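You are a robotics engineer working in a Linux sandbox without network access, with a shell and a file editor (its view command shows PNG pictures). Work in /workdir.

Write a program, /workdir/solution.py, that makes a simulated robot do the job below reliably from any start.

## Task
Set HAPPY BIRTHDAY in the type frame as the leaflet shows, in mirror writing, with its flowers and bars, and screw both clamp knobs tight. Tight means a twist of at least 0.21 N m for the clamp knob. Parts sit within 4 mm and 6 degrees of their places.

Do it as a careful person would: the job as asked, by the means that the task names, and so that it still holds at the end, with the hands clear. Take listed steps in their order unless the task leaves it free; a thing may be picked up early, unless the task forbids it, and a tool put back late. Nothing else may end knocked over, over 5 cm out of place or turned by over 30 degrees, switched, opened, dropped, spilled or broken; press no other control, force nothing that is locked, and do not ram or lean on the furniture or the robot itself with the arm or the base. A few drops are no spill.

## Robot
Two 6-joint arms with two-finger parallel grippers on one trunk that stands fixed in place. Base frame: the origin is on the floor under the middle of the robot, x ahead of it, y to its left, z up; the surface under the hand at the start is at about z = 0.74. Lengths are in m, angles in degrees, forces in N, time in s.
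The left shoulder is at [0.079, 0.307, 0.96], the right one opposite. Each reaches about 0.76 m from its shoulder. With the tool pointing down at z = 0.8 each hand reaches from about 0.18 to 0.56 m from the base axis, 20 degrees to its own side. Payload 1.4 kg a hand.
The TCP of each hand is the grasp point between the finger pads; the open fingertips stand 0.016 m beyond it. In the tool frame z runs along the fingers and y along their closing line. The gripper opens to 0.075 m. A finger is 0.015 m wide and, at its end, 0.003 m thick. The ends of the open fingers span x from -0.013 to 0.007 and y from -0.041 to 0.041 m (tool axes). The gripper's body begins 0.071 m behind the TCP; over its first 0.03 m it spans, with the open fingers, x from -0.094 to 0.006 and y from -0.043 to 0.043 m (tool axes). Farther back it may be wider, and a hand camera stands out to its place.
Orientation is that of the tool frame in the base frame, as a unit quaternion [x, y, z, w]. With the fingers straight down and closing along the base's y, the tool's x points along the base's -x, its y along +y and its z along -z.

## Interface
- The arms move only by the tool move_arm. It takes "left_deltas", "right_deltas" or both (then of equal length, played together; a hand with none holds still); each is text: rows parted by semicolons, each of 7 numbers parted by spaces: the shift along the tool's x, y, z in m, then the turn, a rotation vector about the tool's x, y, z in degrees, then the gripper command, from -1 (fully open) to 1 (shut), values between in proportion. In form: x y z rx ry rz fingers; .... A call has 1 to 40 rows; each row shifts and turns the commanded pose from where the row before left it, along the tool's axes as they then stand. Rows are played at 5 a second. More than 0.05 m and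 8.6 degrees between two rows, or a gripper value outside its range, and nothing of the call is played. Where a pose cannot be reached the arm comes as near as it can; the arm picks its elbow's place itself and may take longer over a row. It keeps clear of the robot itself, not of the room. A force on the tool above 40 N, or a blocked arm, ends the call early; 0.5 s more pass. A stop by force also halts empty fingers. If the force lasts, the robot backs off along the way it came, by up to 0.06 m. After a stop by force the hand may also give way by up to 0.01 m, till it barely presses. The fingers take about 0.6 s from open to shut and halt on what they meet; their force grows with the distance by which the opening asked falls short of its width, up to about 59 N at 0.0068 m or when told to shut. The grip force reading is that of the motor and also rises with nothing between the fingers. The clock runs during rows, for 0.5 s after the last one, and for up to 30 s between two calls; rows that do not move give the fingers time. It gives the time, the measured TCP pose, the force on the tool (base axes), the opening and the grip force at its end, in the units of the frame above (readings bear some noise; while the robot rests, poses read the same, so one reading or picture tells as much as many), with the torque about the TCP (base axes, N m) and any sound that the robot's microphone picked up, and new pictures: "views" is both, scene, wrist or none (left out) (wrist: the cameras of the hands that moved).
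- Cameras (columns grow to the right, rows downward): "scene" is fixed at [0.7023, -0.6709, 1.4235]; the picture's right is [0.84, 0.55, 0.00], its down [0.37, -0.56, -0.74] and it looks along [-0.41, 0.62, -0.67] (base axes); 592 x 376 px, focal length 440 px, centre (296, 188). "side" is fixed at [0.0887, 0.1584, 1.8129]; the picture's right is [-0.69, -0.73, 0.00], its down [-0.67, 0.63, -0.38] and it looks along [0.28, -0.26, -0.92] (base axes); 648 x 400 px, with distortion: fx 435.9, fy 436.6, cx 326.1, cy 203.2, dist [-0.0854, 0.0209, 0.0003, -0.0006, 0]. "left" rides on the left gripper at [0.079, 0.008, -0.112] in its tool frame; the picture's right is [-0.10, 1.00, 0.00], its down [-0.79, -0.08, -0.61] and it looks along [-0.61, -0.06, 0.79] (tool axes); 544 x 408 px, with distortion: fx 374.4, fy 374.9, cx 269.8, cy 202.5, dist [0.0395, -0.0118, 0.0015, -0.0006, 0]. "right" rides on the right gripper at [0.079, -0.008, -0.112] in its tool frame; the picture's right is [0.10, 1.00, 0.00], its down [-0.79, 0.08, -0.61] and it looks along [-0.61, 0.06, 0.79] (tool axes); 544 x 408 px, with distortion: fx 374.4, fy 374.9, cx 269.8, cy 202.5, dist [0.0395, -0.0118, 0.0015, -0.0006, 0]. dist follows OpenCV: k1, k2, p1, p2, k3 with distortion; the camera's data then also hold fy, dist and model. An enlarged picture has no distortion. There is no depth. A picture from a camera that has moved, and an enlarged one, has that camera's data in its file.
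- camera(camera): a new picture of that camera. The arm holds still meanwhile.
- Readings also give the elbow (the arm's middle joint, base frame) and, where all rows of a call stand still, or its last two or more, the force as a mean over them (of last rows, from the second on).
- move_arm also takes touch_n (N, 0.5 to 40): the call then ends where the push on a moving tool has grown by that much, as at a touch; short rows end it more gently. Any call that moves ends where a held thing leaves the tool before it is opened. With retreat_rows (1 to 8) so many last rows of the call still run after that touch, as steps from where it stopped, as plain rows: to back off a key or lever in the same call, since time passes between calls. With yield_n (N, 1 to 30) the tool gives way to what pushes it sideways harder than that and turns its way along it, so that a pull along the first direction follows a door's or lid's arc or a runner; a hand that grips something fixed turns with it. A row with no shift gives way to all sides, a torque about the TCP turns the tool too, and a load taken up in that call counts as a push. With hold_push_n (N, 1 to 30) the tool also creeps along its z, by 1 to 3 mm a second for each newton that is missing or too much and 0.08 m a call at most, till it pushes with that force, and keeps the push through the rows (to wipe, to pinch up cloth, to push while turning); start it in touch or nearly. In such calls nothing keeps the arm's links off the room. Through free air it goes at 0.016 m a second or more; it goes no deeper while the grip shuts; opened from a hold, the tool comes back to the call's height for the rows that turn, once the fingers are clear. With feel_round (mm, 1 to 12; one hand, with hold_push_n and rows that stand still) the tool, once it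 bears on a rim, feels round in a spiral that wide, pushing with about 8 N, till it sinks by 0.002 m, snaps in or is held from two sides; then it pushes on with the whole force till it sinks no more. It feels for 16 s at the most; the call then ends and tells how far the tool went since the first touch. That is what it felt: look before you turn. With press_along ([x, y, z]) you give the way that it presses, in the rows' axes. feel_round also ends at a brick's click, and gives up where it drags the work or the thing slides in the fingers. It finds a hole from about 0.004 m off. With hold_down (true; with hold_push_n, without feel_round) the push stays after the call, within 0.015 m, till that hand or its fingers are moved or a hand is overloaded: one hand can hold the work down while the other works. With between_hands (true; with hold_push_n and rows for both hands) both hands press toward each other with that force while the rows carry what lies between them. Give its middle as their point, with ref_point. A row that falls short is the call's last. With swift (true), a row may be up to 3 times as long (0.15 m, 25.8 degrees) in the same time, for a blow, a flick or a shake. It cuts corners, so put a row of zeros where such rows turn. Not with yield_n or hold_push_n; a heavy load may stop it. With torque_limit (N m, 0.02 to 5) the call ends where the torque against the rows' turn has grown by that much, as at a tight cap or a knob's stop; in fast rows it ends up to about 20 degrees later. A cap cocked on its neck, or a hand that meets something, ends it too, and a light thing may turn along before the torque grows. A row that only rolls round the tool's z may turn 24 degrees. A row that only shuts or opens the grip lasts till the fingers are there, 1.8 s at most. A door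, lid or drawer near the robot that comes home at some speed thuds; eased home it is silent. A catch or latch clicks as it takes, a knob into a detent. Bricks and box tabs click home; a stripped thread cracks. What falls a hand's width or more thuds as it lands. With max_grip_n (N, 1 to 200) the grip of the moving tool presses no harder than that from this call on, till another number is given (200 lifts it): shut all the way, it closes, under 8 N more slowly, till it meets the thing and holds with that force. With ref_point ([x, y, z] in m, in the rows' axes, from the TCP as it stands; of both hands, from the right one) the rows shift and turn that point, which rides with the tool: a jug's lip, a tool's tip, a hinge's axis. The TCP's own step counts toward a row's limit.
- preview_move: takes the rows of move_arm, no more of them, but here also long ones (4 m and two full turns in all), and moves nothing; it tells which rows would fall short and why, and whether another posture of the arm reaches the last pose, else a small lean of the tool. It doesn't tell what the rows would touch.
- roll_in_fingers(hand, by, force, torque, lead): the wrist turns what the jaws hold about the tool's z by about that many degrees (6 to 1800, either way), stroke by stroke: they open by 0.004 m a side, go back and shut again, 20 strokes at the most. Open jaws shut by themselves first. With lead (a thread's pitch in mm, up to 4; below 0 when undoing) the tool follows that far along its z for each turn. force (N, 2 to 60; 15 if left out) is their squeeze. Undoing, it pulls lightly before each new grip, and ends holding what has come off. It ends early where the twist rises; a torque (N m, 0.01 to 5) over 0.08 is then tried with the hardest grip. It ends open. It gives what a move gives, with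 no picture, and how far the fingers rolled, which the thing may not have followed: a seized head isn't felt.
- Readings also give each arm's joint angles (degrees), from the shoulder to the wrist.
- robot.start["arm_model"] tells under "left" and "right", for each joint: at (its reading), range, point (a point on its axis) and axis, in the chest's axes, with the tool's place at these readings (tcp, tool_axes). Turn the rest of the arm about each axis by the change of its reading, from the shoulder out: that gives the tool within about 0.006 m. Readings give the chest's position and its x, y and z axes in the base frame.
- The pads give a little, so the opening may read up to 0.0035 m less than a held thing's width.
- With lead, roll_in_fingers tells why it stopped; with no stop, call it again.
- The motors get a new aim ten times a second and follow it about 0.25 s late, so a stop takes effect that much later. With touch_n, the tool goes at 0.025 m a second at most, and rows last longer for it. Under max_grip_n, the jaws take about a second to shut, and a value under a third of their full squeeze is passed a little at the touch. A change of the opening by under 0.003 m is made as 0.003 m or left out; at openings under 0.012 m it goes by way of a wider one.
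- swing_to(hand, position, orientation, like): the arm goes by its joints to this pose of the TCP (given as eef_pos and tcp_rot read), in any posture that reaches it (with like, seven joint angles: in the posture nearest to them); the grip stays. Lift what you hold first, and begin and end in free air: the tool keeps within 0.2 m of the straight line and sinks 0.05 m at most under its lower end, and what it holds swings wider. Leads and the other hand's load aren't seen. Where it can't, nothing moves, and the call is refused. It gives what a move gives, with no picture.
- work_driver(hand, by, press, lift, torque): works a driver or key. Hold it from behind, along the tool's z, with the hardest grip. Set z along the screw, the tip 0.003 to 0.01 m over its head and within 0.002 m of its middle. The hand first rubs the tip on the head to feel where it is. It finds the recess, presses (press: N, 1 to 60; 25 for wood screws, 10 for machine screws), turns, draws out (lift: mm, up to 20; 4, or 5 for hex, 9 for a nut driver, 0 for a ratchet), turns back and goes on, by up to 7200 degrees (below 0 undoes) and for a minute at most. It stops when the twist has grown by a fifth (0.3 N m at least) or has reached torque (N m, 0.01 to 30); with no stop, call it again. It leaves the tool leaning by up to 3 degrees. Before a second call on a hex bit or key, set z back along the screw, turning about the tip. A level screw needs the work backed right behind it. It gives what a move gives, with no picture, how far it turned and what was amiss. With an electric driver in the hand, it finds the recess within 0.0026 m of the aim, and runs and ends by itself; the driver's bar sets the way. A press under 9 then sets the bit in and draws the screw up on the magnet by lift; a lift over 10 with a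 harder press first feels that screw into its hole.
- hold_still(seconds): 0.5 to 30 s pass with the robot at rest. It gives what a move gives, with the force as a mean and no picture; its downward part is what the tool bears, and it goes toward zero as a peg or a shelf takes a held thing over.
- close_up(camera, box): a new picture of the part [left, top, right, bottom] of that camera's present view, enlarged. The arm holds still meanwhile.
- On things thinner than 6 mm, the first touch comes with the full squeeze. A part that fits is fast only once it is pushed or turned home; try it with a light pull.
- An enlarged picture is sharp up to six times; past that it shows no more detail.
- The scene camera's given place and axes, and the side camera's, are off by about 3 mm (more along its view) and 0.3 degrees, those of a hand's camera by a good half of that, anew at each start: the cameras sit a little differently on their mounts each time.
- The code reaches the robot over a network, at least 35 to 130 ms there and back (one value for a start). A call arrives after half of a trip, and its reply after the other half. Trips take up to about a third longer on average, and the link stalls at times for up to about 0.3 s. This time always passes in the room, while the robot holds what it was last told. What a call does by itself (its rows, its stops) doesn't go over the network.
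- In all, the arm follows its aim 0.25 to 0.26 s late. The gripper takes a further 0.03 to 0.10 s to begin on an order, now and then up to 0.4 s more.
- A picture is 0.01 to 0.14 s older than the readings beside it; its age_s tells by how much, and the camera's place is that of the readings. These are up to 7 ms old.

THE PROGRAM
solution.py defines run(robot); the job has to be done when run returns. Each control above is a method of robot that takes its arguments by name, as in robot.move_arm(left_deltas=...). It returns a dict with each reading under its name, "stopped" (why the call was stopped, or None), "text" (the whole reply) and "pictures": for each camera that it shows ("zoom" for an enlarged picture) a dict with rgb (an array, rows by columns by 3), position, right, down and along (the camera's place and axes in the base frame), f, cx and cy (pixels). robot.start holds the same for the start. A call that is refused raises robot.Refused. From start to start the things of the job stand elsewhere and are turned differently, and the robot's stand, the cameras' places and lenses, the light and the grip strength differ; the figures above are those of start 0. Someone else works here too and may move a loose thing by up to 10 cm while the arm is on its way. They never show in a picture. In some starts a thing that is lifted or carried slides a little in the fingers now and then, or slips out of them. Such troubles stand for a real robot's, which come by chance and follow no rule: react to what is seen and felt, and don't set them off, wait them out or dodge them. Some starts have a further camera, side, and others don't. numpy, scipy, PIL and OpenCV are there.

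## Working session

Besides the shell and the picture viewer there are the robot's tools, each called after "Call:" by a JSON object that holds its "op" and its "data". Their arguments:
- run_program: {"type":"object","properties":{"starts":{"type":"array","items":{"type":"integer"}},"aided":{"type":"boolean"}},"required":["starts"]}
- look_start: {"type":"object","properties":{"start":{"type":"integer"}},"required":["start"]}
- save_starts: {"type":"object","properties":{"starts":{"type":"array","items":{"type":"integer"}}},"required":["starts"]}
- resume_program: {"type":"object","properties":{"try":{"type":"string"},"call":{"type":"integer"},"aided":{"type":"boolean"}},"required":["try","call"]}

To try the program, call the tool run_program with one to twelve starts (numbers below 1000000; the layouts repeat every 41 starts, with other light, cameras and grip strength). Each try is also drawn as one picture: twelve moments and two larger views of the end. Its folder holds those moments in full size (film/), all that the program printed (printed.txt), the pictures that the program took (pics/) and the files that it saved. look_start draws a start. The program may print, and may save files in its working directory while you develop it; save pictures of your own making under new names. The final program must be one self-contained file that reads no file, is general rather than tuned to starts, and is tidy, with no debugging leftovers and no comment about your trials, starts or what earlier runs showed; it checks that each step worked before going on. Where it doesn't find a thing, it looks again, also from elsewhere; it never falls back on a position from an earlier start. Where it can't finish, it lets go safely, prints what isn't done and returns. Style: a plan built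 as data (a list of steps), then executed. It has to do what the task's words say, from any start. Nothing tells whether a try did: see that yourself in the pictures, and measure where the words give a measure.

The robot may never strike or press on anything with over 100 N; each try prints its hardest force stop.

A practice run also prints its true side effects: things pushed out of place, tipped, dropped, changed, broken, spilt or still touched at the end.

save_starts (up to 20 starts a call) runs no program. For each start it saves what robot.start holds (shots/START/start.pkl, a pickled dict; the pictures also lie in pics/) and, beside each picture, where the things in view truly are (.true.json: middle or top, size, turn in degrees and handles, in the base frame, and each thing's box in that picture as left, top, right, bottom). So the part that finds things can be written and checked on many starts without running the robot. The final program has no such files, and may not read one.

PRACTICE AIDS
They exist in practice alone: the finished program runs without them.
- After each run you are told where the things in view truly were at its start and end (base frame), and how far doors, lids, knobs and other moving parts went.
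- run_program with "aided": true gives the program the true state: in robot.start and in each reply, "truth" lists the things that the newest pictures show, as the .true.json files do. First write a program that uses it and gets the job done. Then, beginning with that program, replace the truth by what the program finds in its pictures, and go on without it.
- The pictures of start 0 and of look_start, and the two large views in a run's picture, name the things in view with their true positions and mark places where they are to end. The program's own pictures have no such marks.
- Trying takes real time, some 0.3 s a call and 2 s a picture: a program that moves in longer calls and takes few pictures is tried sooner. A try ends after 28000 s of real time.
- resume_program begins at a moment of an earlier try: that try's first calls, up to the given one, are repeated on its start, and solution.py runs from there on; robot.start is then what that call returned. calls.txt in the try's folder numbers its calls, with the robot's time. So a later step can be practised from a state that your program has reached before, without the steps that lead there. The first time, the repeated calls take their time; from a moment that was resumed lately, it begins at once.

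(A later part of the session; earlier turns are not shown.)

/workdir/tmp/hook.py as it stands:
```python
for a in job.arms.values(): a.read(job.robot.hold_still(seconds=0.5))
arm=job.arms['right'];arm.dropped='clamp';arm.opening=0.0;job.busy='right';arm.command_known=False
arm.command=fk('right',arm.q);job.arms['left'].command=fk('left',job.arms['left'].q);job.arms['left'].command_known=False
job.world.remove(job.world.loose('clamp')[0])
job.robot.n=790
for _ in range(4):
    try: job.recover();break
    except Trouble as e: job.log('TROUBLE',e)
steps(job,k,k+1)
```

```bash
cd /workdir; sed -n 1,330p src/g_job.py
```

```text
# ---------------------------------------------------------------- the job

PITCH, KNOB_SEATED = 1.0 * MM, 21 * MM
HARD_MOVE = 10
# Readings of the twist (N m) hold up to 0.1 of the joints' friction, and tight is 0.21.
RUNNING_TWIST, TIGHT_TWIST, FULL_TWIST = 0.15, 0.32, 0.4


class Typesetter:
    def __init__(self, robot):
        self.robot, self.world = robot, World()
        self.arms = {hand: Arm(robot, self.world, hand) for hand in SIDE}
        self.planner, self.dice = Planner(self.world), np.random.default_rng(0)
        self.busy, self.parts, self.lost_at, self.fallen = 'left', {}, {}, []

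    def take_turn(self, hand):
        """The arm of this hand, with the other one out of its way."""
        for other in self.arms.values():
            if other.hand != hand:
                other.park()
        self.busy = hand
        return self.arms[hand]

    # Looking.

    def look(self, arm):
        """Take a picture with the arm's camera and learn from it; return the things that it showed."""
        view = arm.view = arm.picture()
        self.world.aim(view)
        tool = arm.tool
        margin = grid([-.0015, .0015], [-.0015, .002], [-.0015, .0015])
        view.cover(apply(tool, prism(rectangle(0.096, 0.14, (-0.042, 0)), -0.09, -0.056)))
        for s in (-1, 1):
            view.cover(apply(tool, ((FINGER[:, None] + margin).reshape(-1, 3) + Y * arm.width / 2) * [1, s, 1]))
        if arm.held:
            view.balance(self.world.grey[arm.hand])
            self.check_grasp(arm, view)
            for hull in arm.held.shape.hulls:
                view.cover(apply(tool @ arm.grasp, (hull[:, None] + margin).reshape(-1, 3)))
        self.world.balance(view)
        view.things = self.world.observe(view)
        return view.things

    def check_grasp(self, arm, view):
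        """See how the held thing lies between the fingers, and whether it has slid."""
        tool, thing = arm.tool, arm.held
        T = tool @ arm.first_grasp
        axes = carry(T[:3, 3] - apply(tool, TIP)) @ np.kron(np.eye(2), tool[:3, :3])
        pivot = 0.2 if thing.kind == 'knob' else 1
        stayed, slid = [fit_edges(view, thing.shape, T, axes @ np.diag((np.array(doubt) * spread(1, 1)) ** 2) @ axes.T, play, Solids([]))
                        for doubt, play in (([0.8, 0.8, 0.6, 0.4, pivot, 0.4], 2 * MM), ([4, 1.2, 4, 0.8, 7 * pivot, 0.8], 9 * MM))]
        shares = [fit.share if fit is not None and fit.count >= 15 else 0 for fit in (stayed, slid)]
        self.log('  grasp', [fit and ((offset(arm.first_grasp, inv(tool) @ fit.T) / spread(1, 1)).round(1), round(float(fit.share), 2)) for fit in (stayed, slid)])
        if shares[1] > max(0.55, shares[0] + 0.12):
            arm.grasp = arm.first_grasp = inv(tool) @ slid.T
            arm.grasp_share = shares[1]
        elif shares[0] > max(0.5, arm.grasp_share - 0.05):
            arm.grasp, arm.grasp_share = inv(tool) @ stayed.T, max(shares[0], arm.grasp_share)

    def scan(self, points, weights, heights, earlier=()):
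        """Look from wherever shows the most weight of these points, from another side than the earlier views; return the view."""
        world, best, centre = self.world, (0, None, None), weights @ points / weights.sum()
        for hand, arm in self.arms.items():
            n = 1500
            targets = points[self.dice.choice(len(points), n, p=weights / weights.sum())]
            yaws, leans, tilts = self.dice.uniform([-180, -25, -25], [180, 45, 25], (n, 3)).T * DEG
            poses = np.array([downward(np.zeros(3), yaw, lean) @ turn(tilt * X) for yaw, lean, tilt in zip(yaws, leans, tilts)])
            sight = poses[:, :3, :3] @ [-0.45, 0, 0.893]
            eyes = targets + sight * (self.dice.uniform(*heights, n) / sight[:, 2])[:, None]
            poses[:, :3, 3] = eyes - poses[:, :3, :3] @ HAND_CAMERA[hand][:3, 3]
            costs = world.strain(hand, poses) + abs(world.angles_for(hand, poses) - world.angles(hand)).max(1) + 3 * (hand != self.busy)
            bulk, blind = arm.bulk()[::3], arm.blind_view()
            for k in np.flatnonzero(np.isfinite(costs))[:150]:
                body = apply(poses[k], bulk)
                if body[:, 2].min() > world.cruise + 0.005 and world.easel.gap(body).min() > 0.035 and (body[:, 1] * SIDE[hand]).min() > -0.25:
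                    blind.T = poses[k] @ HAND_CAMERA[hand]
                    gain = weights @ (self.shown(blind, points) * np.minimum(blind.detail(points), 1 / heights[0] / 3)) / (1 + costs[k] / 12)
                    gain *= min([1] + [np.linalg.norm(unit(blind.eye - centre) - unit(view.eye - centre)) for view in earlier])
                    best = max(best, (gain, hand, poses[k]), key=lambda option: option[0])
        if not best[0]:
            raise Trouble('there is no place left to look from')
        arm = self.take_turn(best[1])
        arm.rise()
        arm.opening = 0.0
        arm.travel(best[2])
        self.look(arm)
        return arm.view

    def shown(self, view, points):
        corners = points[:, None] + grid([-0.018, 0.018], [-0.018, 0.018], [0])
        return view.shows(corners).all(1) & (view.detail(points) > 0.7) & ~self.world.easel.hide(points, view.eye, 0.01)

    def overview(self):
        """The view from the fixed camera."""
        picture = self.robot.camera(camera='scene')['pictures']['scene']
        view = View(picture, 'scene')
        view.T = camera_pose(picture)
        self.world.balance(view)
        return view

    def search(self, found, near=None, most=30):
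        """Scan the table till found() holds, first round the point near and where stray wood shows; return whether it holds."""
        world, centre, sightings = self.world, self.world.frame.T[:3, 3], []
        points = grid(*[np.arange(a, b, 0.025) for a, b in WORK_AREA.T], [TABLE + 0.015])
        points = points[(points[:, 0] > centre[0] - 0.22) & (remoteness(points) < 0.77) & (world.easel.gap(points) > 0.01)]
        weights, interest = np.exp(-(np.linalg.norm(points - centre, axis=1) / 0.48) ** 4), np.full(len(points), 12.0)
        if near is not None:
            weights += 50 * np.exp(-((points - near)[:, :2] ** 2).sum(1) / 0.08 ** 2)
        for k in range(most):
            if found():
                break
            view = view if k else self.overview()
            sightings.append((view.eye, world.wood(view)))
            hinted = np.linalg.norm(points[:, None] - world.strays(sightings), axis=2).min(1, initial=1) < 0.03
            self.log('scan', dict(world.lacking()), hinted.sum())
            view = self.scan(points, weights + hinted * interest, (0.24, 0.34) if k < 15 and near is None else (0.2, 0.3))
            shown = self.shown(view, points)
            weights[shown] *= 0.15
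            interest[shown & hinted] *= 0.5
        return found()

    def inspect(self, things):
        """Look at these things from close above; return the pose of each as it would be if it need not lie flat."""
        poses = dict.fromkeys(things)
        for _ in range(3):
            left = [thing for thing in things if poses[thing] is None]
            if left:
                points = np.vstack([apply(t.T, np.linspace(t.shape.corners.min(0), t.shape.corners.max(0), 5)[::4 if t.shape.radius < 0.05 else 1])
                                    for t in left])
                view = self.scan(points, np.ones(len(points)), (0.17, 0.27))
                poses.update({thing: self.world.fit_freely(view, thing) for thing in left})
        return poses

    def locate(self, kind):
        """Find a thing that may lie anyhow by its colours, and view it from all sides; return its pose and whether it lies flat."""
        world, known, witnesses = self.world, list(self.world.things), []
        near = self.lost_at.get(kind, world.frame.T[:3, 3])
        points = grid(*[np.arange(a, b, 0.006) for a, b in WORK_AREA.T], TABLE + np.arange(9, 45, 7) * MM)
        points = points[world.easel.gap(points) > 0.01]
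        signs, spots = np.zeros((0, len(points))), grid(*[np.arange(a + 0.04, b - 0.08, 0.025) for a, b in WORK_AREA.T], [TABLE + 0.015])
        weights, centre = np.exp(-np.linalg.norm((spots - near)[:, :2], axis=1) / 0.05), None
        favour = 0.7 + 0.3 * np.exp(-np.linalg.norm(points - near, axis=1) / 0.15)
        for _ in range(32):
            if centre is None:
                view = self.scan(spots, weights, (0.2, 0.3))
                weights[self.shown(view, spots)] *= 0.1
            else:
                view = self.scan(centre + grid([-0.02, 0.02], [-0.02, 0.02], [0]) * (2 if kind in LONG else 0.5), np.ones(4),
                                 (0.15, 0.25), [w.view for w in sharp])
            for thing in [t for t in world.things if t.kind == kind and t not in known]:
                world.remove(thing)
            witnesses.append(Witness(view, [t for t in world.things if t.sure], world.easel))
            signs = np.vstack([signs, witnesses[-1].signs(kind, points)])
            count = np.isfinite(signs).sum(0)
            support = np.exp(np.nansum(np.log(signs + 0.03), 0) / np.maximum(count, 1)) * (1 - 0.3 ** count) * favour
            k = next(k for k in np.argsort(-support) if 0 < witnesses[-1].room.gap(points[k:k + 1]) < (0.025 if points[k, 2] > TABLE + 0.02 else 9))
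            centre = points[k] if support[k] > 0.17 else None
            sharp = [w for w, sign in zip(witnesses, signs[:, k]) if sign > 0.1 and w.view.detail(points[k]) > 0.8]
            self.log('  locate', kind, points[k], round(support[k], 2), signs[:, k].round(2))
            if centre is not None and len(sharp) >= 4:
                found = find_pose(sharp[-6:], kind, centre, world.floor(centre))
                if found:
                    self.lost_at[kind] = centre
                    return found
                favour *= 1 - 0.7 * np.exp(-((points - centre)[:, :2] ** 2).sum(1) / 0.03 ** 2)
        raise Trouble(f'no {kind} was found')

    # Handling.

    def pick(self, arm, thing, grip, opening):
        """Close in on the thing, grip it and lift it."""
        self.lost_at[thing.kind] = thing.middle
        arm.rise()
        arm.opening = opening
        arm.travel(arm.above(thing.T @ grip.T))
        first_try, thing.failures = not thing.failures, (*thing.failures, thing.T @ grip.T)
        if thing not in self.look(arm) and (first_try or not thing.sure) and not grip.rough:
            thing.missed = 1
            raise Trouble(f'the {thing.kind} is not where it was')
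        if not np.isfinite(self.planner.taking(thing.T, grip, thing)[0]):
            raise Trouble(f'something is in the way of the {thing.kind}')
        arm.glide(thing.T @ grip.T)
        seen = self.look(arm)
        self.log('  pick miss', thing in seen, (offset(thing.T @ grip.T, arm.tool) / spread(1, 1)).round(1))
        if arm.settle(thing.T @ grip.T, np.array([1.5, 1.5, 1.2, 2, 2, 2]) * spread(1, 1), TIP) > 4.5:
            raise Trouble(f'the hand does not get to the {thing.kind}')
        self.log('  pick set ', (offset(thing.T @ grip.T, arm.tool) / spread(1, 1)).round(1))
        grasp = inv(arm.tool) @ thing.T
        arm.fingers(0, max_grip_n=200)
        self.log('  width', arm.width, grip.width, arm.reply[arm.hand + '_grip_force'])
        if not (6 * MM if grip.rough else grip.width - 2.8 * MM) < arm.width < grip.width + 2 * MM:
            arm.fingers(opening)
            thing.missed = 1
            raise Trouble(f'the fingers did not close on the {thing.kind}')
        self.world.remove(thing)
        thing.failures = ()
        grasp = shift(apply(grasp, grip.T[:3, 3]) * [1, 0, 1]) @ inv(grip.T)
        arm.take(thing, squared(grasp, thing.kind, arm.width) if grip.rough else grasp)
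        arm.rise()
        self.look(arm)

    def lower(self, arm, seat, tolerance=np.array([1, 1.5, 1.5, 1, 2, 1.5])):
        """Bring the held thing into its seat."""
        world = self.world

        def tool_at(T):
            return world.frame.T @ T @ inv(arm.grasp)

        arm.travel(arm.above(tool_at(seat.clear[0])))
        self.look(arm)
        for T in seat.clear:
            if abs(offset(arm.tool, tool_at(T))[:3]).max() > 2 * MM:
                arm.glide(tool_at(T), pace=6 * MM)
                self.look(arm)
            self.log('  put miss', (offset(world.frame.T @ T, arm.tool @ arm.grasp) / spread(1, 1)).round(1))
            miss = arm.settle(tool_at(T), tolerance * spread(1, 1) * (1 if T is seat.clear[-1] else 1.6), arm.grasp[:3, 3])
            self.log('  put set ', (offset(world.frame.T @ T, arm.tool @ arm.grasp) / spread(1, 1)).round(1))
            if miss > 3.5:
                raise Trouble(f'the {arm.held.kind} does not get to its place')
        arm.glide(*map(tool_at, seat.touch), pace=4 * MM, touching=True)
        self.log('  put down', (offset(world.frame.T @ seat.touch[-1], arm.tool @ arm.grasp) / spread(1, 1)).round(1))

    def put(self, arm, seat, rough=False):
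        """Bring the held thing into its seat and let go; return whether it is seen to lie there."""
        world, thing = self.world, arm.held
        self.lower(arm, seat)
        if thing.placed and apply(world.in_frame(arm.tool @ arm.grasp), thing.shape.corners)[:, 2].min() > BED + 6.5 * MM:
            raise Trouble(f'the {thing.kind} does not go down into the frame')
        arm.fingers(arm.width + 2 * MM + 2 * seat.release)
        thing.T, thing.merit = world.frame.T @ seat.home, 1.0
        self.lost_at[thing.kind] = thing.middle
        world.add(thing, np.r_[2.5 * MM, 2.5 * MM, LYING_FLAT[2:5], (4 if rough else 1) * min(5 * DEG, 2 * MM / thing.shape.radius)])
        if seat.shove:
            arm.glide(shift(seat.shove * world.frame.T[:3, 0] + 1.5 * MM * (Y + Z)) @ arm.tool, pace=5 * MM, touching=True, rest=1)
            arm.glide(shift(-4 * MM * world.frame.T[:3, 0]) @ arm.tool, rest=0, touching=True)
        if rough:
            arm.glide(arm.tool @ shift(-15 * MM * Z), rest=0, touching=True)
        arm.rise()
        seen = thing in self.look(arm)
        self.log('  lies', seen, (offset(world.frame.T @ seat.home, thing.T) / spread(1, 1)).round(1))
        return seen

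    def lay_down(self, arm):
        """Lay the held thing on a free part of the table, as upright as the grasp allows; return whether it is seen to stand there."""
        planner, thing, grip = self.planner, arm.held, Grip(inv(arm.grasp), arm.width, 0)
        thing.placed = False
        seats = sorted(planner.set_downs(thing, arm.hand, grip, planner.free_spots(thing), arm.tool[:3, 3]), key=lambda s: s[0])
        if not seats:
            raise Trouble(f'there is no place to lay the {thing.kind} down')
        _, seat = min(seats[:25], key=lambda s: s[0] + planner.putting(s[1], grip, thing) + 3 * self.dice.random())
        self.log('lay down', thing.kind, round(_, 1), (self.world.frame.T @ seat.home)[:2, 3], seat.home[2, :3].round(2), seat.clear[0][2, :3].round(2))
        return self.put(arm, seat, True) and seat.home[2, 2] > 0.9

    def stroke(self, stroke, moved, degrees, legs=(1,)):
        """Make a stroke that moves these things by their ways and may turn them so far; return the things seen afterwards.

        Each leg, given as a share of the stroke, makes up for the height that the one before lost or gained.
        """
        arm, start = self.take_turn(stroke.hand), shift(stroke.start) @ stroke.T
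        arm.rise()
        arm.opening = 0.0
        arm.travel(arm.above(start))
        self.look(arm)
        arm.glide(start)
        if arm.settle(start, spread(1.5, 3), TIP) > 4:
            raise Trouble('the fingers do not get to the start of their stroke')
        self.log('  stroke from', (offset(start, arm.tool) / spread(1, 1)).round(1))
        lift = 0.0
        for share in legs:
            goal = shift(share * (stroke.end - stroke.start)) @ start
            arm.glide(shift(lift * Z) @ goal, pace=5 * MM, touching=True)
            lift = np.clip(lift + 0.8 * (goal - arm.tool)[2, 3], -8 * MM, 8 * MM)
            self.log('  stroked', (offset(goal, arm.tool) / spread(1, 1)).round(1))
        arm.glide(shift(4 * MM * unit(stroke.start - stroke.end)) @ arm.tool, touching=True, rest=0)
        for thing, way in moved.items():
            thing.T = shift(way) @ thing.T
            self.world.loosen(thing, 2 + np.linalg.norm(way) / MM / 10, min(degrees, 3 * MM / thing.shape.radius / DEG))
        arm.rise()
        return self.look(arm)

    def push(self, start, end, moved):
        """Push with shut fingertips from one point of the frame to another."""
        stroke = self.planner.pushing(*apply(self.world.frame.T, np.array([start, end])))
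        self.log('push', stroke.cost, stroke.hand)
        if stroke.hand is None:
            raise Trouble('there is no room to push')
        self.stroke(stroke, moved, 4)

    def bring_in(self, thing, move):
        """Make this move with a thing that lies badly for the hands, or sweep it nearer if there is none or it is too hard."""
        stroke = self.planner.sweeping(thing) if move is None or move.cost > HARD_MOVE else Stroke(np.inf)
        self.log('bring in', thing.kind, thing.T[:2, 3], move and (round(move.cost, 1), move.hand, (move.T @ move.grip.T)[:3, 2], round(move.grip.cost, 1)),
                 stroke.hand and (round(stroke.cost, 1), stroke.hand, stroke.start, stroke.way, stroke.T[:3, 2], stroke.T[:3, 0]))
        if stroke.hand and (move is None or stroke.cost < move.cost - HARD_MOVE + 5):
            self.lost_at[thing.kind] = thing.middle + stroke.way
            thing.failures += (stroke.T,)
            thing.missed = thing not in self.stroke(stroke, {thing: stroke.way}, 15, (0.15, 0.4, 0.7, 1))
            thing.failures = thing.failures[:-1]
        elif move:
            self.make(move, True)
        else:
            raise Trouble(f'the {thing.kind} is out of reach')

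    def take_for(self, kind, seat):
        """Get a thing of this kind into a hand that can bring it into the seat; return that arm."""
        world = self.world
        for _ in range(10):
            if not self.search(lambda: world.loose(kind), self.lost_at.get(kind), 16):
                self.rescue(kind)
                continue
            move = self.planner.plan(world.loose(kind), seat, self.busy)
            if move is None or move.seat is None:
                thing = move.thing if move else world.loose(kind)[0]
                self.bring_in(thing, self.planner.cheapest(self.planner.rough_moves(thing), None))
                continue
            self.log('move', kind, move.hand, 'cost %.1f' % move.cost, 'direct' if move.seat is seat else 'relay', move.T[:2, 3], move.grip.T[:3, 3] / MM, move.grip.T[:3, 2], move.opening)
            arm = self.make(move, move.seat is not seat)
            if arm.held:
                return arm
        raise Trouble(f'the {kind} could not be taken')

    def make(self, move, relay):
        arm, move.thing.T = self.take_turn(move.hand), move.T
        self.pick(arm, move.thing, move.grip, move.opening)
        if relay:
            move.thing.missed = not (self.lay_down(arm) if move.grip.rough else self.put(arm, move.seat))
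        return arm

    def rescue(self, kind):
        """Find a fallen thing and turn it over, grip by grip, till it stands upright on the table."""
```

```bash
cd /workdir; sed -n 331,640p src/g_job.py
```

```text
        world, failures = self.world, (np.eye(4),)
        for _ in range(8):
            T, lies_flat = self.locate(kind)
            self.log('located', kind, lies_flat, apply(T, SHAPES[kind].middle), T[2, :3].round(2), round(heading(T) / DEG), find_pose.note)
            if lies_flat and world.floor(T[:3, 3]) == TABLE and (abs(T[2, 2]) if kind == 'bar' else T[2, 2]) > 0.9:
                return
            doubt = spread(1.5, 2 * MM / SHAPES[kind].radius / DEG) * ([1, 1, 0.3, 0.3, 0.3, 1] if lies_flat else 1)
            thing = world.add(Thing(kind, T, 1.0, failures=failures), doubt)
            try:
                move = self.planner.righting(thing)
                self.log('righting', move and (round(move.cost, 1), move.hand, move.grip.cost, (T @ move.grip.T)[:3, 2].round(2), move.seat.home[2, :3].round(2), move.seat.clear[0][2, :3].round(2)))
                self.make(move, True) if move else self.bring_in(thing, None)
            finally:
                world.remove(thing)
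        raise Trouble(f'the {kind} does not come upright')

    def let_go(self):
        """After trouble: lift the hands clear, and lay down on the table whatever they still hold."""
        self.arms[self.busy].command_known = False
        for arm in self.arms.values():
            if arm.dropped:
                self.lost_at[arm.dropped] = arm.tool[:3, 3]
                self.fallen, arm.dropped = self.fallen + [arm.dropped] * (arm.dropped not in self.fallen), None
            if arm.held:
                arm.fingers(0)
            elif arm.width > 6 * MM and not arm.opening:
                arm.fingers(arm.width + 10 * MM)
            arm.rise()
            thing = arm.held
            if thing and (not self.lay_down(arm) or thing.kind in self.fallen):
                self.world.remove(thing)
                self.fallen += [thing.kind] * (thing.kind not in self.fallen)

    def recover(self):
        self.let_go()
        while self.fallen:
            self.rescue(self.fallen[0])
            self.fallen.pop(0)

    # The steps.

    def find_frame(self):
        """Find the frame and the leaflet behind it, from well above the table."""
        for arm in self.arms.values():
            arm.swing(ik(arm.hand, arm.home()))
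        for x, y, yaw, hand in itertools.product((0.38, 0.3), (0.17, 0.06), (60, 30), SIDE):
            arm = self.take_turn(hand)
            arm.opening = 0.0
            arm.travel(downward([x, y * SIDE[hand], 0.93], -yaw * DEG * SIDE[hand], -5 * DEG))
            self.look(arm)
            if self.world.frame_guess is not None:
                break
        else:
            raise Trouble('the type frame was not found')
        frame, found = self.world.frame_guess, []
        for hand, lean in ((arm.hand, 35), *itertools.product(SIDE, (45, 25))):
            arm = self.take_turn(hand)
            arm.travel(downward([frame[0, 3] - 0.06, frame[1, 3] + 0.06 * SIDE[hand], 0.98], -15 * DEG * SIDE[hand], lean * DEG))
            self.look(arm)
            found.append(find_leaflet(arm.view, frame))
            if found[-1][0] > 0.55:
                break
        self.world.easel = EASEL.at(max(found, key=lambda entry: entry[0])[1])
        for _ in range(8):
            if self.world.frame is None:
                points = apply(self.world.frame_guess, grid([-0.08, 0, 0.08], [-0.1, 0, 0.1], [BED]))
                self.scan(points, self.dice.uniform(0.5, 1, len(points)), (0.27, 0.38))
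        if self.world.frame is None:
            raise Trouble('the type frame was not seen clearly')
        self.log('frame', self.world.frame.T[:3, 3], 'easel', [(m, T[:2, 3], heading(T)) for m, T in found])

    def find_parts(self):
        self.search(lambda: not self.world.lacking(), most=20)
        self.world.found_at = [thing.T[:2, 3] for thing in self.world.things]

    def fetch_far_parts(self):
        """While the frame is empty the hand can reach low over it: bring in the parts that lie behind it."""
        world, planner = self.world, self.planner
        for _ in range(24):
            for thing in [t for t in world.things if not t.sure]:
                self.search(lambda: not world.lacking()[thing.kind], thing.middle, 4)
            far = [thing for kind in STOCK for thing in world.loose(kind) if world.in_frame(thing.T)[0, 3] > 0 and planner.takeable(thing) > 6]
            if not far:
                break
            self.bring_in(far[0], planner.cheapest(planner.rough_moves(far[0]), None))

    def set_part(self, name, kind, seat, place):
        """Bring a part into its seat in the frame and make sure that it lies flat there."""
        arm = self.take_for(kind, seat)
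        thing, thing.placed, thing.place = arm.held, True, place
        self.planner.failed_grips.append(inv(arm.grasp))
        seen = self.put(arm, seat) and kind not in LONG
        if not (seen or self.lies_flat(thing) or self.lies_flat(thing)):
            self.world.remove(thing)
            self.fallen.append(kind)
            raise Trouble(f'the {kind} does not lie flat in the frame')
        self.parts[name], self.planner.failed_grips = thing, []

    def lies_flat(self, thing):
        """Whether a close look shows the thing flat on the frame's bed."""
        T, corners = self.inspect([thing])[thing], thing.shape.corners
        self.log('  inspected', T is not None and apply(self.world.in_frame(T), corners[corners[:, 2] == 0])[:, 2].max() - BED, (offset(thing.place, self.world.in_frame(thing.T)) / spread(1, 1)).round(1))
        return T is not None and apply(self.world.in_frame(T), corners[corners[:, 2] == 0])[:, 2].max() < BED + 4.5 * MM

    def outline(self, name):
        """A part's corners, in the frame's axes."""
        thing = self.parts[name]
        return apply(self.world.in_frame(thing.T), thing.shape.corners)

    def lay_bar(self, row, x):
        """Lay a spacing bar at x, or as far short of it as the arms need."""
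        if row:
            face = min(self.outline(name)[:, 0].min() for name in self.parts) - BAR[1] / 2
            seats = [bar_seat(face, gap * MM, 0) for gap in (5, 8, 11, 14, 17, 20) if face - gap * MM > -0.035 or gap == 5]
        else:
            seats = [bar_seat(x, 4.5 * MM, 13.5 * MM)] + [bar_seat(x, gap * MM, 0) for gap in (12, 20, 28)]
        costs = [self.planner.seat_cost('bar', seat) + (3 if row else 4) * k for k, seat in enumerate(seats)]
        self.log('bar seats', costs)
        self.set_part(('bar', row), 'bar', seats[np.argmin(costs)], flat(x, 0, np.pi / 2, BED))

    def set_block(self, row, k, x, y):
        kind, bar = ROWS[row][k], self.world.in_frame(self.parts['bar', row].T)
        face = bar[0, 3] + (y - bar[1, 3]) * bar[0, 0] / bar[1, 0] - BAR[1] / 2
        backed = face > x + DEPTH / 2 - 4 * MM
        gap = max(0, self.outline((row, k - 1))[:, 1].max() - (y - WIDTH[kind] / 2)) if k else 0
        height = 13 if k == len(ROWS[row]) - 1 else 6 if k else 4
        seat = block_seat(face - DEPTH / 2, y, gap + 4 * MM, height * MM, (16 if backed else 13) * MM)
        self.set_part((row, k), kind, seat, flat(x, y, -np.pi / 2, BED))

    def shortfall(self, name):
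        """How far a part lies short of its place toward the far rail, at its worst corner."""
        thing = self.parts[name]
        return apply(thing.place, thing.shape.corners)[:, 0].min() - self.outline(name)[:, 0].min()

    def push_up(self, names, allowed):
        """Push those of these parts that lie short toward the far rail, with all that is before them."""
        for _ in range(2 * len(names) + 3):
            name = max(names, key=self.shortfall)
            thing, corners = self.parts[name], self.outline(name)
            self.log('short', [round(self.shortfall(n) / MM, 1) for n in names])
            if self.shortfall(name) < allowed:
                return
            y = corners[:, 1].mean()
            if thing.kind == 'bar':
                y += np.clip(8 * (corners[corners[:, 1] < y, 0].min() - corners[corners[:, 1] > y, 0].min()), -0.04, 0.04)
            home = apply(thing.place, thing.shape.corners)[:, 0].min()
            moved = {t: (self.world.frame.T @ t.place - t.T)[:3, 3] * X for t in self.parts.values() if t is thing or t.place[0, 3] > home + 0.02}
            self.push([corners[:, 0].min() - 11 * MM, y, BED + 7 * MM], [home + 4 * MM, y, BED + 7 * MM], moved)
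            self.inspect([thing])
        raise Trouble('the type does not close up')

    def lay_clamp(self, x):
        self.set_part('clamp', 'clamp', clamp_seat(x), flat(x, 0, np.pi / 2, BED))

    def roll(self, arm, stud, tool, yaws, heights, **options):
        """Turn the hand about a stud, from the first of these headings and heights of the knob to the second."""
        n = int(abs(yaws[1] - yaws[0]) / (7.5 * DEG)) + 3
        arm.follow([self.world.angles_for(arm.hand, self.world.frame.T @ flat(*stud, np.interp(s, (0, 1), yaws), np.interp(s, (0, 1), heights)) @ tool)
                    for s in eased(n)], **options)

    def start_knob(self, k):
        """Press a knob onto its stud and turn it till a light pull shows that the thread has caught."""
        world, stud = self.world, STUDS[k]
        arm = self.take_for('knob', knob_seat(stud))
        for aside in grid([0, -1, 1], [0, -1, 1])[[0, 0, 1, 2, 3, 6, 0]] * 1.2 * MM:
            yaws = self.planner.swivel(arm.hand, stud, inv(arm.grasp))
            seat = knob_seat(stud + aside, yaws[0])
            self.lower(arm, seat, np.array([0.6, 0.6, 1.5, 1, 1, 4]))
            self.log('knob pressed', np.array(yaws) / DEG, world.in_frame(arm.tool @ arm.grasp)[:3, 3] / MM)
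            self.roll(arm, stud, inv(arm.grasp), yaws, [seat.touch[0][2, 3]] * 2, touching=True)
            low = arm.tool
            arm.glide(shift(7 * MM * Z) @ low, pace=3 * MM, touching=True)
            self.log('knob pulled', world.in_frame(low @ arm.grasp)[:3, 3] / MM, (arm.tool - low)[:3, 3] / MM, arm.reply[arm.hand + '_contact_force'])
            if (arm.tool - low)[2, 3] < 3 * MM and world.in_frame(low @ arm.grasp)[2, 3] < STUD_TOP - MM:
                thing, thing.placed, thing.T = arm.held, True, world.frame.T @ flat(*stud, 0, STUD_TOP - 5 * MM)
                arm.glide(low, pace=3 * MM, touching=True, rest=0)
                arm.fingers(2 * (KNOB_RADIUS + seat.release))
                self.parts['knob', k] = world.add(thing, np.r_[0.3 * MM, 0.3 * MM, 1.5 * MM, LYING_FLAT[3:5], DEG])
                return
        raise Trouble('the knob does not catch on its stud')

    def grip_knob(self, arm, k, tool, yaw, force, look):
        """Take hold of a knob on its stud with the hand at this heading; return the knob's height."""
        world, stud, thing = self.world, STUDS[k], self.parts['knob', k]
        height, opening = world.in_frame(thing.T)[2, 3], 2 * KNOB_RADIUS + 12 * MM
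        goal = world.frame.T @ flat(*stud, yaw, height) @ tool
        now = world.in_frame(arm.tool @ inv(tool))
        if arm.opening > 2 * KNOB_RADIUS and np.linalg.norm(now[:3, 3] - [*stud, height]) < 0.01 and now[2, 2] > np.cos(4 * DEG):
            arm.opening = opening
            self.roll(arm, stud, tool, (yaw + 0.3 - (yaw + 0.3 - heading(now)) % (2 * np.pi), yaw), [height] * 2, rest=1)
            arm.command_known = False
        else:
            arm.rise()
            arm.opening = opening
            arm.travel(arm.above(goal))
            self.look(arm)
            arm.glide(goal)
        if look:
            seen = thing in self.look(arm)
            height = max(POST_TOP, world.in_frame(thing.T)[2, 3])
            self.log('  knob seen', seen, (world.in_frame(thing.T)[:3, 3] / MM).round(1))
        miss = arm.settle(world.frame.T @ flat(*stud, yaw, height) @ tool, np.array([1.8, 1.8, 1.8, 2, 2, 5]) * spread(1, 1), TIP)
        arm.fingers(0, max_grip_n=force)
        self.log('  knob grip', miss, arm.width)
        if abs(arm.width - 2 * KNOB_RADIUS) > 3 * MM:
            raise Trouble('the fingers did not close on the knob')
        return height

    def tighten_knob(self, k):
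        """Run a knob down stroke by stroke till it resists; then draw it up in small steps with the full grip, reading the twist."""
        world, stud, thing = self.world, STUDS[k], self.parts['knob', k]
        options = [(cost + SWITCH_COST * (hand != self.busy), hand, grip.T) for hand in SIDE
                   for cost, grip in zip(self.planner.final_grips(hand, thing, knob_seat(stud)), GRIPS['knob'])]
        _, hand, tool = min(options, key=lambda option: option[0])
        arm, (first, last), resists = self.take_turn(hand), self.planner.swivel(hand, stud, tool), False
        for count in range(int(8 * 2 * np.pi / (first - last)) + 5):
            height = self.grip_knob(arm, k, tool, first, 200 if resists else 35, resists or count % 2 == 0)
            yaws, twists = np.arange(first, max(last, first - 70 * DEG), -4 * DEG) if resists else np.linspace(first, last, 4), [0]
            for step in zip(yaws, yaws[1:]):
                self.roll(arm, stud, tool, step, [height - 0.5 * MM] * 2, touching=True, rest=0)
                twists.append(arm.reply[hand + '_ft_torque'][2])
                if min(twists[-2:]) > FULL_TWIST if resists else twists[-1] > RUNNING_TWIST:
                    break
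            self.log('stroke', resists, round(height / MM, 1), np.array([first, step[1]]) / DEG, twists[1:], arm.width)
            arm.fingers(2 * KNOB_RADIUS + 12 * MM)
            if resists and max(map(min, twists, twists[1:])) > TIGHT_TWIST and height < KNOB_SEATED + 2 * MM:
                return arm.rise()
            thing.T = shift(-min(PITCH * (first - step[1]) / (2 * np.pi), height - POST_TOP) * Z) @ thing.T
            world.cov[world.slots[thing][2], world.slots[thing][2]] += (0.4 * MM) ** 2
            resists = max(twists) > RUNNING_TWIST
        raise Trouble('the knob does not come tight')

    def proof_read(self):
        """See that every part lies flat in its place."""
        parts = {thing for thing in self.parts.values() if thing.place is not None}
        for thing in parts:
            self.world.loosen(thing, 1, 0.7 * MM / thing.shape.radius / DEG)
        unseen, views = {thing for thing in parts if thing.kind in WIDTH}, []
        while unseen and len(views) < 4:
            points = np.array([thing.middle for thing in unseen])
            views.append(self.scan(points, np.ones(len(points)), (0.2, 0.28), views))
            unseen -= views[-1].things
        misses = {thing: offset(thing.place, self.world.in_frame(thing.T)) for thing in parts}
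        self.log('proof', [(thing.kind, *(misses[thing][[0, 1, 5]] / [MM, MM, DEG]).round(1)) for thing in parts if np.linalg.norm(misses[thing][:2]) > 1.5 * MM], [t.kind for t in unseen])
        for thing, miss in misses.items():
            if thing in unseen or np.linalg.norm(miss[:3]) > 4 * MM or abs(miss[5]) > 6 * DEG:
                raise Trouble(f'the {thing.kind} is not in its place')

    def finish(self):
        for arm in self.arms.values():
            arm.park()


def make_plan():
    """The steps, each as its description, its method and that method's arguments."""
    steps = [('find the type frame', Typesetter.find_frame, ()), ('find the parts', Typesetter.find_parts, ()),
             ('fetch the parts behind the frame', Typesetter.fetch_far_parts, ())]
    x = INSIDE[0]
    for row, text in enumerate(ROWS):
        steps.append((f'lay spacing bar {row + 1}', Typesetter.lay_bar, (row, x - BAR[1] / 2)))
        if row:
            steps.append(('close up the first row', Typesetter.push_up, ([('bar', row)], 1.5 * MM)))
        x, y = x - BAR[1] - DEPTH, -INSIDE[1]
        for k, kind in enumerate(text):
            steps.append((f'set {kind} of {text}', Typesetter.set_block, (row, k, x + DEPTH / 2, y + WIDTH[kind] / 2)))
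            y += WIDTH[kind]
    steps += [('close up the second row', Typesetter.push_up, ([(1, k) for k in range(len(ROWS[1]))], 2 * MM)),
              ('lay the clamp bar', Typesetter.lay_clamp, (x - CLAMP[1] / 2,))]
    for k in range(len(STUDS)):
        steps += [(f'start knob {k + 1} on its stud', Typesetter.start_knob, (k,)), (f'screw knob {k + 1} tight', Typesetter.tighten_knob, (k,))]
    return steps + [('check the forme', Typesetter.proof_read, ()), ('take the hands clear', Typesetter.finish, ())]


PLAN = make_plan()
ATTEMPTS = 7


def carry_out(job, step):
    """Do one step, recovering and trying again after trouble; return the last trouble if it stays undone."""
    _, method, arguments = step
    job.arms[job.busy].command_known, trouble = False, None
    for _ in range(ATTEMPTS):
        try:
            if trouble:
                job.recover()
            return method(job, *arguments)
        except (Trouble, job.robot.Refused) as error:
            job.log('TROUBLE', step[0], error)
            trouble = error
    return trouble


def run(robot):
    job = Typesetter(robot)
    for k, step in enumerate(PLAN):
        job.log('==', step[0])
        trouble = carry_out(job, step)
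        if trouble:
            carry_out(job, ('let go', Typesetter.let_go, ()))
            carry_out(job, PLAN[-1])
            print(f'Stopped: {trouble}. Not done: ' + '; '.join(text for text, _, _ in PLAN[k:]) + '.')
            return
    print('The type is set and both knobs are tight.')
```

```bash
cd /workdir; ls runs/031_start17 | grep -v '^[os][0-9]' ; cat dev/s.sh; grep -n -i -E "bring in|stroke|lay down|TROUBLE|==" runs/031_start17/printed.txt | head -30 | cut -c1-260; tail -5 runs/031_start17/printed.txt | cut -c1-400; tail -5 runs/031_start17/calls.txt | cut -c1-200
```

```text
calls.txt
film
film.png
log.pkl
out.txt
pics
printed.txt
solution.py
#!/bin/sh
# compact log: s.sh run [from] [to]
awk -v a=${2:-0} -v b=${3:-99999} '$1>=a && $1<=b' runs/$1/out.txt | grep -vE "${X:-pick (miss|set)|put (miss|set)|  grasp|  width|bar seats}" | sed 's/np.float64//g; s/  */ /g' | cut -c1-${W:-170}
The type is set and both knobs are tight.
1522 s
971 1858.8 s move_arm
972 1859.0 s camera
973 1860.1 s swing_to
974 1861.0 s move_arm
975 1866.3 s move_arm
```

```bash
cd /workdir; X="pick (miss|set)|put (miss|set)|  grasp|  width|bar seats|scan" W=260 sh dev/s.sh 031_start17 0 140; cat dev/rec.py | head -60; cat dev/ckpt.py dev/full.py dev/resume.py
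```

```text
 0 0 == find the type frame
 22 57 frame [0.506 0.052 0.74 ] easel [((0.7170036864507056), array([0.696, 0.052]), (0.0))]
 22 57 == find the parts
 50 132 == fetch the parts behind the frame
 50 132 bring in knob [ 0.779 -0.226] None ((-2.9), 'right', array([ 0.786, -0.184, 0.757]), array([-0.007, -0.041, 0. ]), array([ 0.889, -0.064, -0.454]), array([ 0.071, 0.997, -0. ]))
 56 144 stroke from [ 1.1 -0.2 -0.6 0.2 -0.2 -0. ]
 57 147 stroked [ 1.2 4.2 2.9 0.4 -0.9 0.6]
 60 150 bring in knob [ 0.783 -0.252] None ((-2.6), 'right', array([ 0.797, -0.228, 0.752]), array([-0.021, -0.036, 0. ]), array([ 0.865, 0.212, -0.454]), array([ 0.238, -0.971, -0. ]))
 64 165 stroke from [-1.2 0.1 -1.1 0.2 0.9 0.2]
 65 168 stroked [-0.3 4.2 -2.6 0.2 0.3 0.6]
 71 176 bring in knob [ 0.774 -0.284] None ((-5.7), 'right', array([ 0.792, -0.263, 0.752]), array([-0.027, -0.032, 0. ]), array([ 0.874, 0.174, -0.454]), array([ 0.073, -0.97 , -0.231]))
 81 196 stroke from [ 0.6 -0.1 2.8 0.2 -0.9 0.4]
 82 199 stroked [ 4.6 3.7 10.1 0.1 -2.1 0.8]
 90 208 bring in knob [ 0.779 -0.289] None ((-4.3), 'right', array([ 0.797, -0.267, 0.752]), array([-0.027, -0.032, 0. ]), array([ 0.875, 0.169, -0.454]), array([ 0.067, -0.971, -0.231]))
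 97 224 stroke from [-0.4 -0.3 -1.1 -0. -0.1 -0.1]
 98 227 stroked [-0.7 3.6 -3.3 0.1 0.2 0.5]
 101 231 bring in knob [ 0.768 -0.317] None ((-10.8), 'right', array([ 0.8 , -0.317, 0.752]), array([-0.042, 0. , 0. ]), array([ 0.83 , -0.325, -0.454]), array([ 0.365, 0.931, -0. ]))
 104 247 stroke from [-0.1 0.4 1.1 -0. -0.2 0. ]
 105 250 stroked [ 4.2 0. 8. -0. -1.7 -0. ]
 108 253 bring in knob [ 0.751 -0.316] ((6.1), 'right', array([ 0.778, -0.008, -0.629]), 2.6) None
 115 265 TROUBLE fetch the parts behind the frame the fingers did not close on the knob
 118 269 == lay spacing bar 1
 118 269 move bar left cost 4.3 direct [0.468 0.463] [24.533 -0. 22.377] [-0.342 0. -0.94 ] 0.036000000000000004
 140 305 put down [ 0.1 1.3 1. 0.2 -0.1 -0.2]

import pickle as _pickle, time as _time, traceback as _tb, os as _os
np.set_printoptions(precision=3,suppress=True,linewidth=200)
def _thin(r):
    return {**r,'pictures':{k:{**p,'rgb':None} for k,p in r.get('pictures',{}).items()}}
class _Rec:
    def __init__(s,robot):
        s._r=robot;s.start=robot.start;s.Refused=robot.Refused;s.n=0;s.clock=0
        s._f=None if type(robot).__name__=='Fake' else open('log.pkl','wb')
        if s._f: _pickle.dump(_thin(robot.start),s._f)
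    def __getattr__(s,name):
        fn=getattr(s._r,name)
        def call(**kw):
            try: r=fn(**kw)
            except s.Refused as e:
                if s._f: _pickle.dump((name,kw,{'refused':str(e)}),s._f)
                s.n+=1;_log(s,'REFUSED',name,str(e)[:200]);raise
            if s._f: _pickle.dump((name,kw,_thin(r)),s._f);s._f.flush()
            s.n+=1;s.clock=r.get('clock',s.clock)
            if r.get('stopped'): _log(s,'STOPPED',name,r['stopped'])
            return r
        return call
_out=None
EASEL_CORNERS=np.array([[x, y, z] for y in (-LEAFLET[0] / 2, LEAFLET[0] / 2) for x, z in ((-0.003, 0), (0.15, 0), (0.15, 0.265))])
_at=Solids.at
def _at2(s,T):
    if s is EASEL: World.easel_T=T
    return _at(s,T)
Solids.at=_at2
def _log(robot,*a):
    global _out
    if _out is None: _out=open('out.txt','w')
    print('%4d %5.0f'%(getattr(robot,'n',0),getattr(robot,'clock',0)),*a,file=_out,flush=True)
Typesetter.log=lambda self,*a:_log(self.robot,*a)
def _overlay(view,items,k=2):
    im=cv2.resize(view.rgb,None,fx=k,fy=k,interpolation=cv2.INTER_CUBIC)
    edge=cv2.morphologyEx(cv2.resize(view.free,None,fx=k,fy=k),cv2.MORPH_GRADIENT,np.ones((2,2)))>0
    im[edge]=(90,90,255)
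    free,view.free=view.free,np.ones_like(view.free)
    for shape,T,col in items:
        e=seen_edges(view,shape,T,Solids([]))
        if len(e[0]):
            for p in view.pixels(apply(T,e[0])): cv2.circle(im,tuple(int(x) for x in ((p+.5)*k-.5)*16),16,col,-1,cv2.LINE_AA,4)
    view.free=free
    return im
_look=Typesetter.look
def _look2(self,arm,*a,**k):
    seen=_look(self,arm,*a,**k);view=arm.view
    items=[(t.shape,t.T,(0,255,0) if t in seen else (255,0,0)) for t in self.world.things if view.detail(t.middle)>.4 and abs(view.pixels(t.middle[None])[0]-view.centre).max()<(700 if t.shape.radius>.05 else 330)]
    if arm.held: items.append((arm.held.shape,arm.tool@arm.grasp,(0,255,255)))
    im=_overlay(view,items)
    if self.world.easel.bodies and hasattr(self.world,'easel_T'):
        for p in view.pixels(apply(self.world.easel_T,outline_points(EASEL_CORNERS,.01))): cv2.circle(im,tuple(int(x) for x in np.clip(p*2,-9,9999)),2,(255,0,255),-1)
    cv2.imwrite('o%04d.jpg'%self.robot.n,im[...,::-1],[cv2.IMWRITE_JPEG_QUALITY,85])
    return seen
Typesetter.look=_look2

import pickle as _pickle, sys as _sys, types as _types
_mod=_sys.modules['solmod']=_types.ModuleType('solmod')
for _k,_v in list(globals().items()):
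    if isinstance(_v,type) and _v.__module__==__name__: _v.__module__='solmod';setattr(_mod,_k,_v)
def _save(job,step,name=None):
    st=dict(step=step,n=job.robot.n,start=job.robot.start,job={k:v for k,v in job.__dict__.items() if k not in('robot','arms','planner')},
            arms={h:{k:v for k,v in a.__dict__.items() if k not in('robot','view','reply')} for h,a in job.arms.items()})
    _pickle.dump(st,open(name or 's%04d.pkl'%job.robot.n,'wb'))
def _load(robot,path):
    st=_pickle.load(open(path,'rb'));robot.start=st['start'];robot.n=st['n']
    job=Typesetter(robot);job.__dict__.update(st['job']);job.planner=Planner(job.world)
    for k,v in World().__dict__.items(): job.world.__dict__.setdefault(k,v)
    for h,a in job.arms.items(): a.__dict__.update(st['arms'][h])
    return job,st['step']
_carry=carry_out
def carry_out(job,step):
    if step in PLAN: _save(job,PLAN.index(step))
    return _carry(job,step)

_run=run
def run(robot):
    t0=_time.time();rec=_Rec(robot)
    try: _run(rec)
    except Exception: _log(rec,_tb.format_exc());print(_tb.format_exc()[-300:])
    print('%.0f s'%(_time.time()-t0))
import builtins as _b
def print(*a,**k): _b.print(*a,**k) if k else _b.print(' '.join(map(str,a))[:330 if 'Error' in str(a) else 110])

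def run(robot):
    t0=_time.time();rec=_Rec(robot)
    try:
        job,k=_load(rec,open('/workdir/tmp/resume.txt').read().split()[0])
        for a in job.arms.values(): a.__dict__.setdefault('dropped',None)
        exec(open('/workdir/tmp/hook.py').read(),globals(),{'job':job,'k':k})
    except Exception: _log(rec,_tb.format_exc());print(_tb.format_exc()[-300:])
    print('%.0f s'%(_time.time()-t0))
def steps(job,a,b):
    for step in PLAN[a:b]:
        job.log('==',step[0])
        t=carry_out(job,step)
        if t: print('stopped',t);return
```

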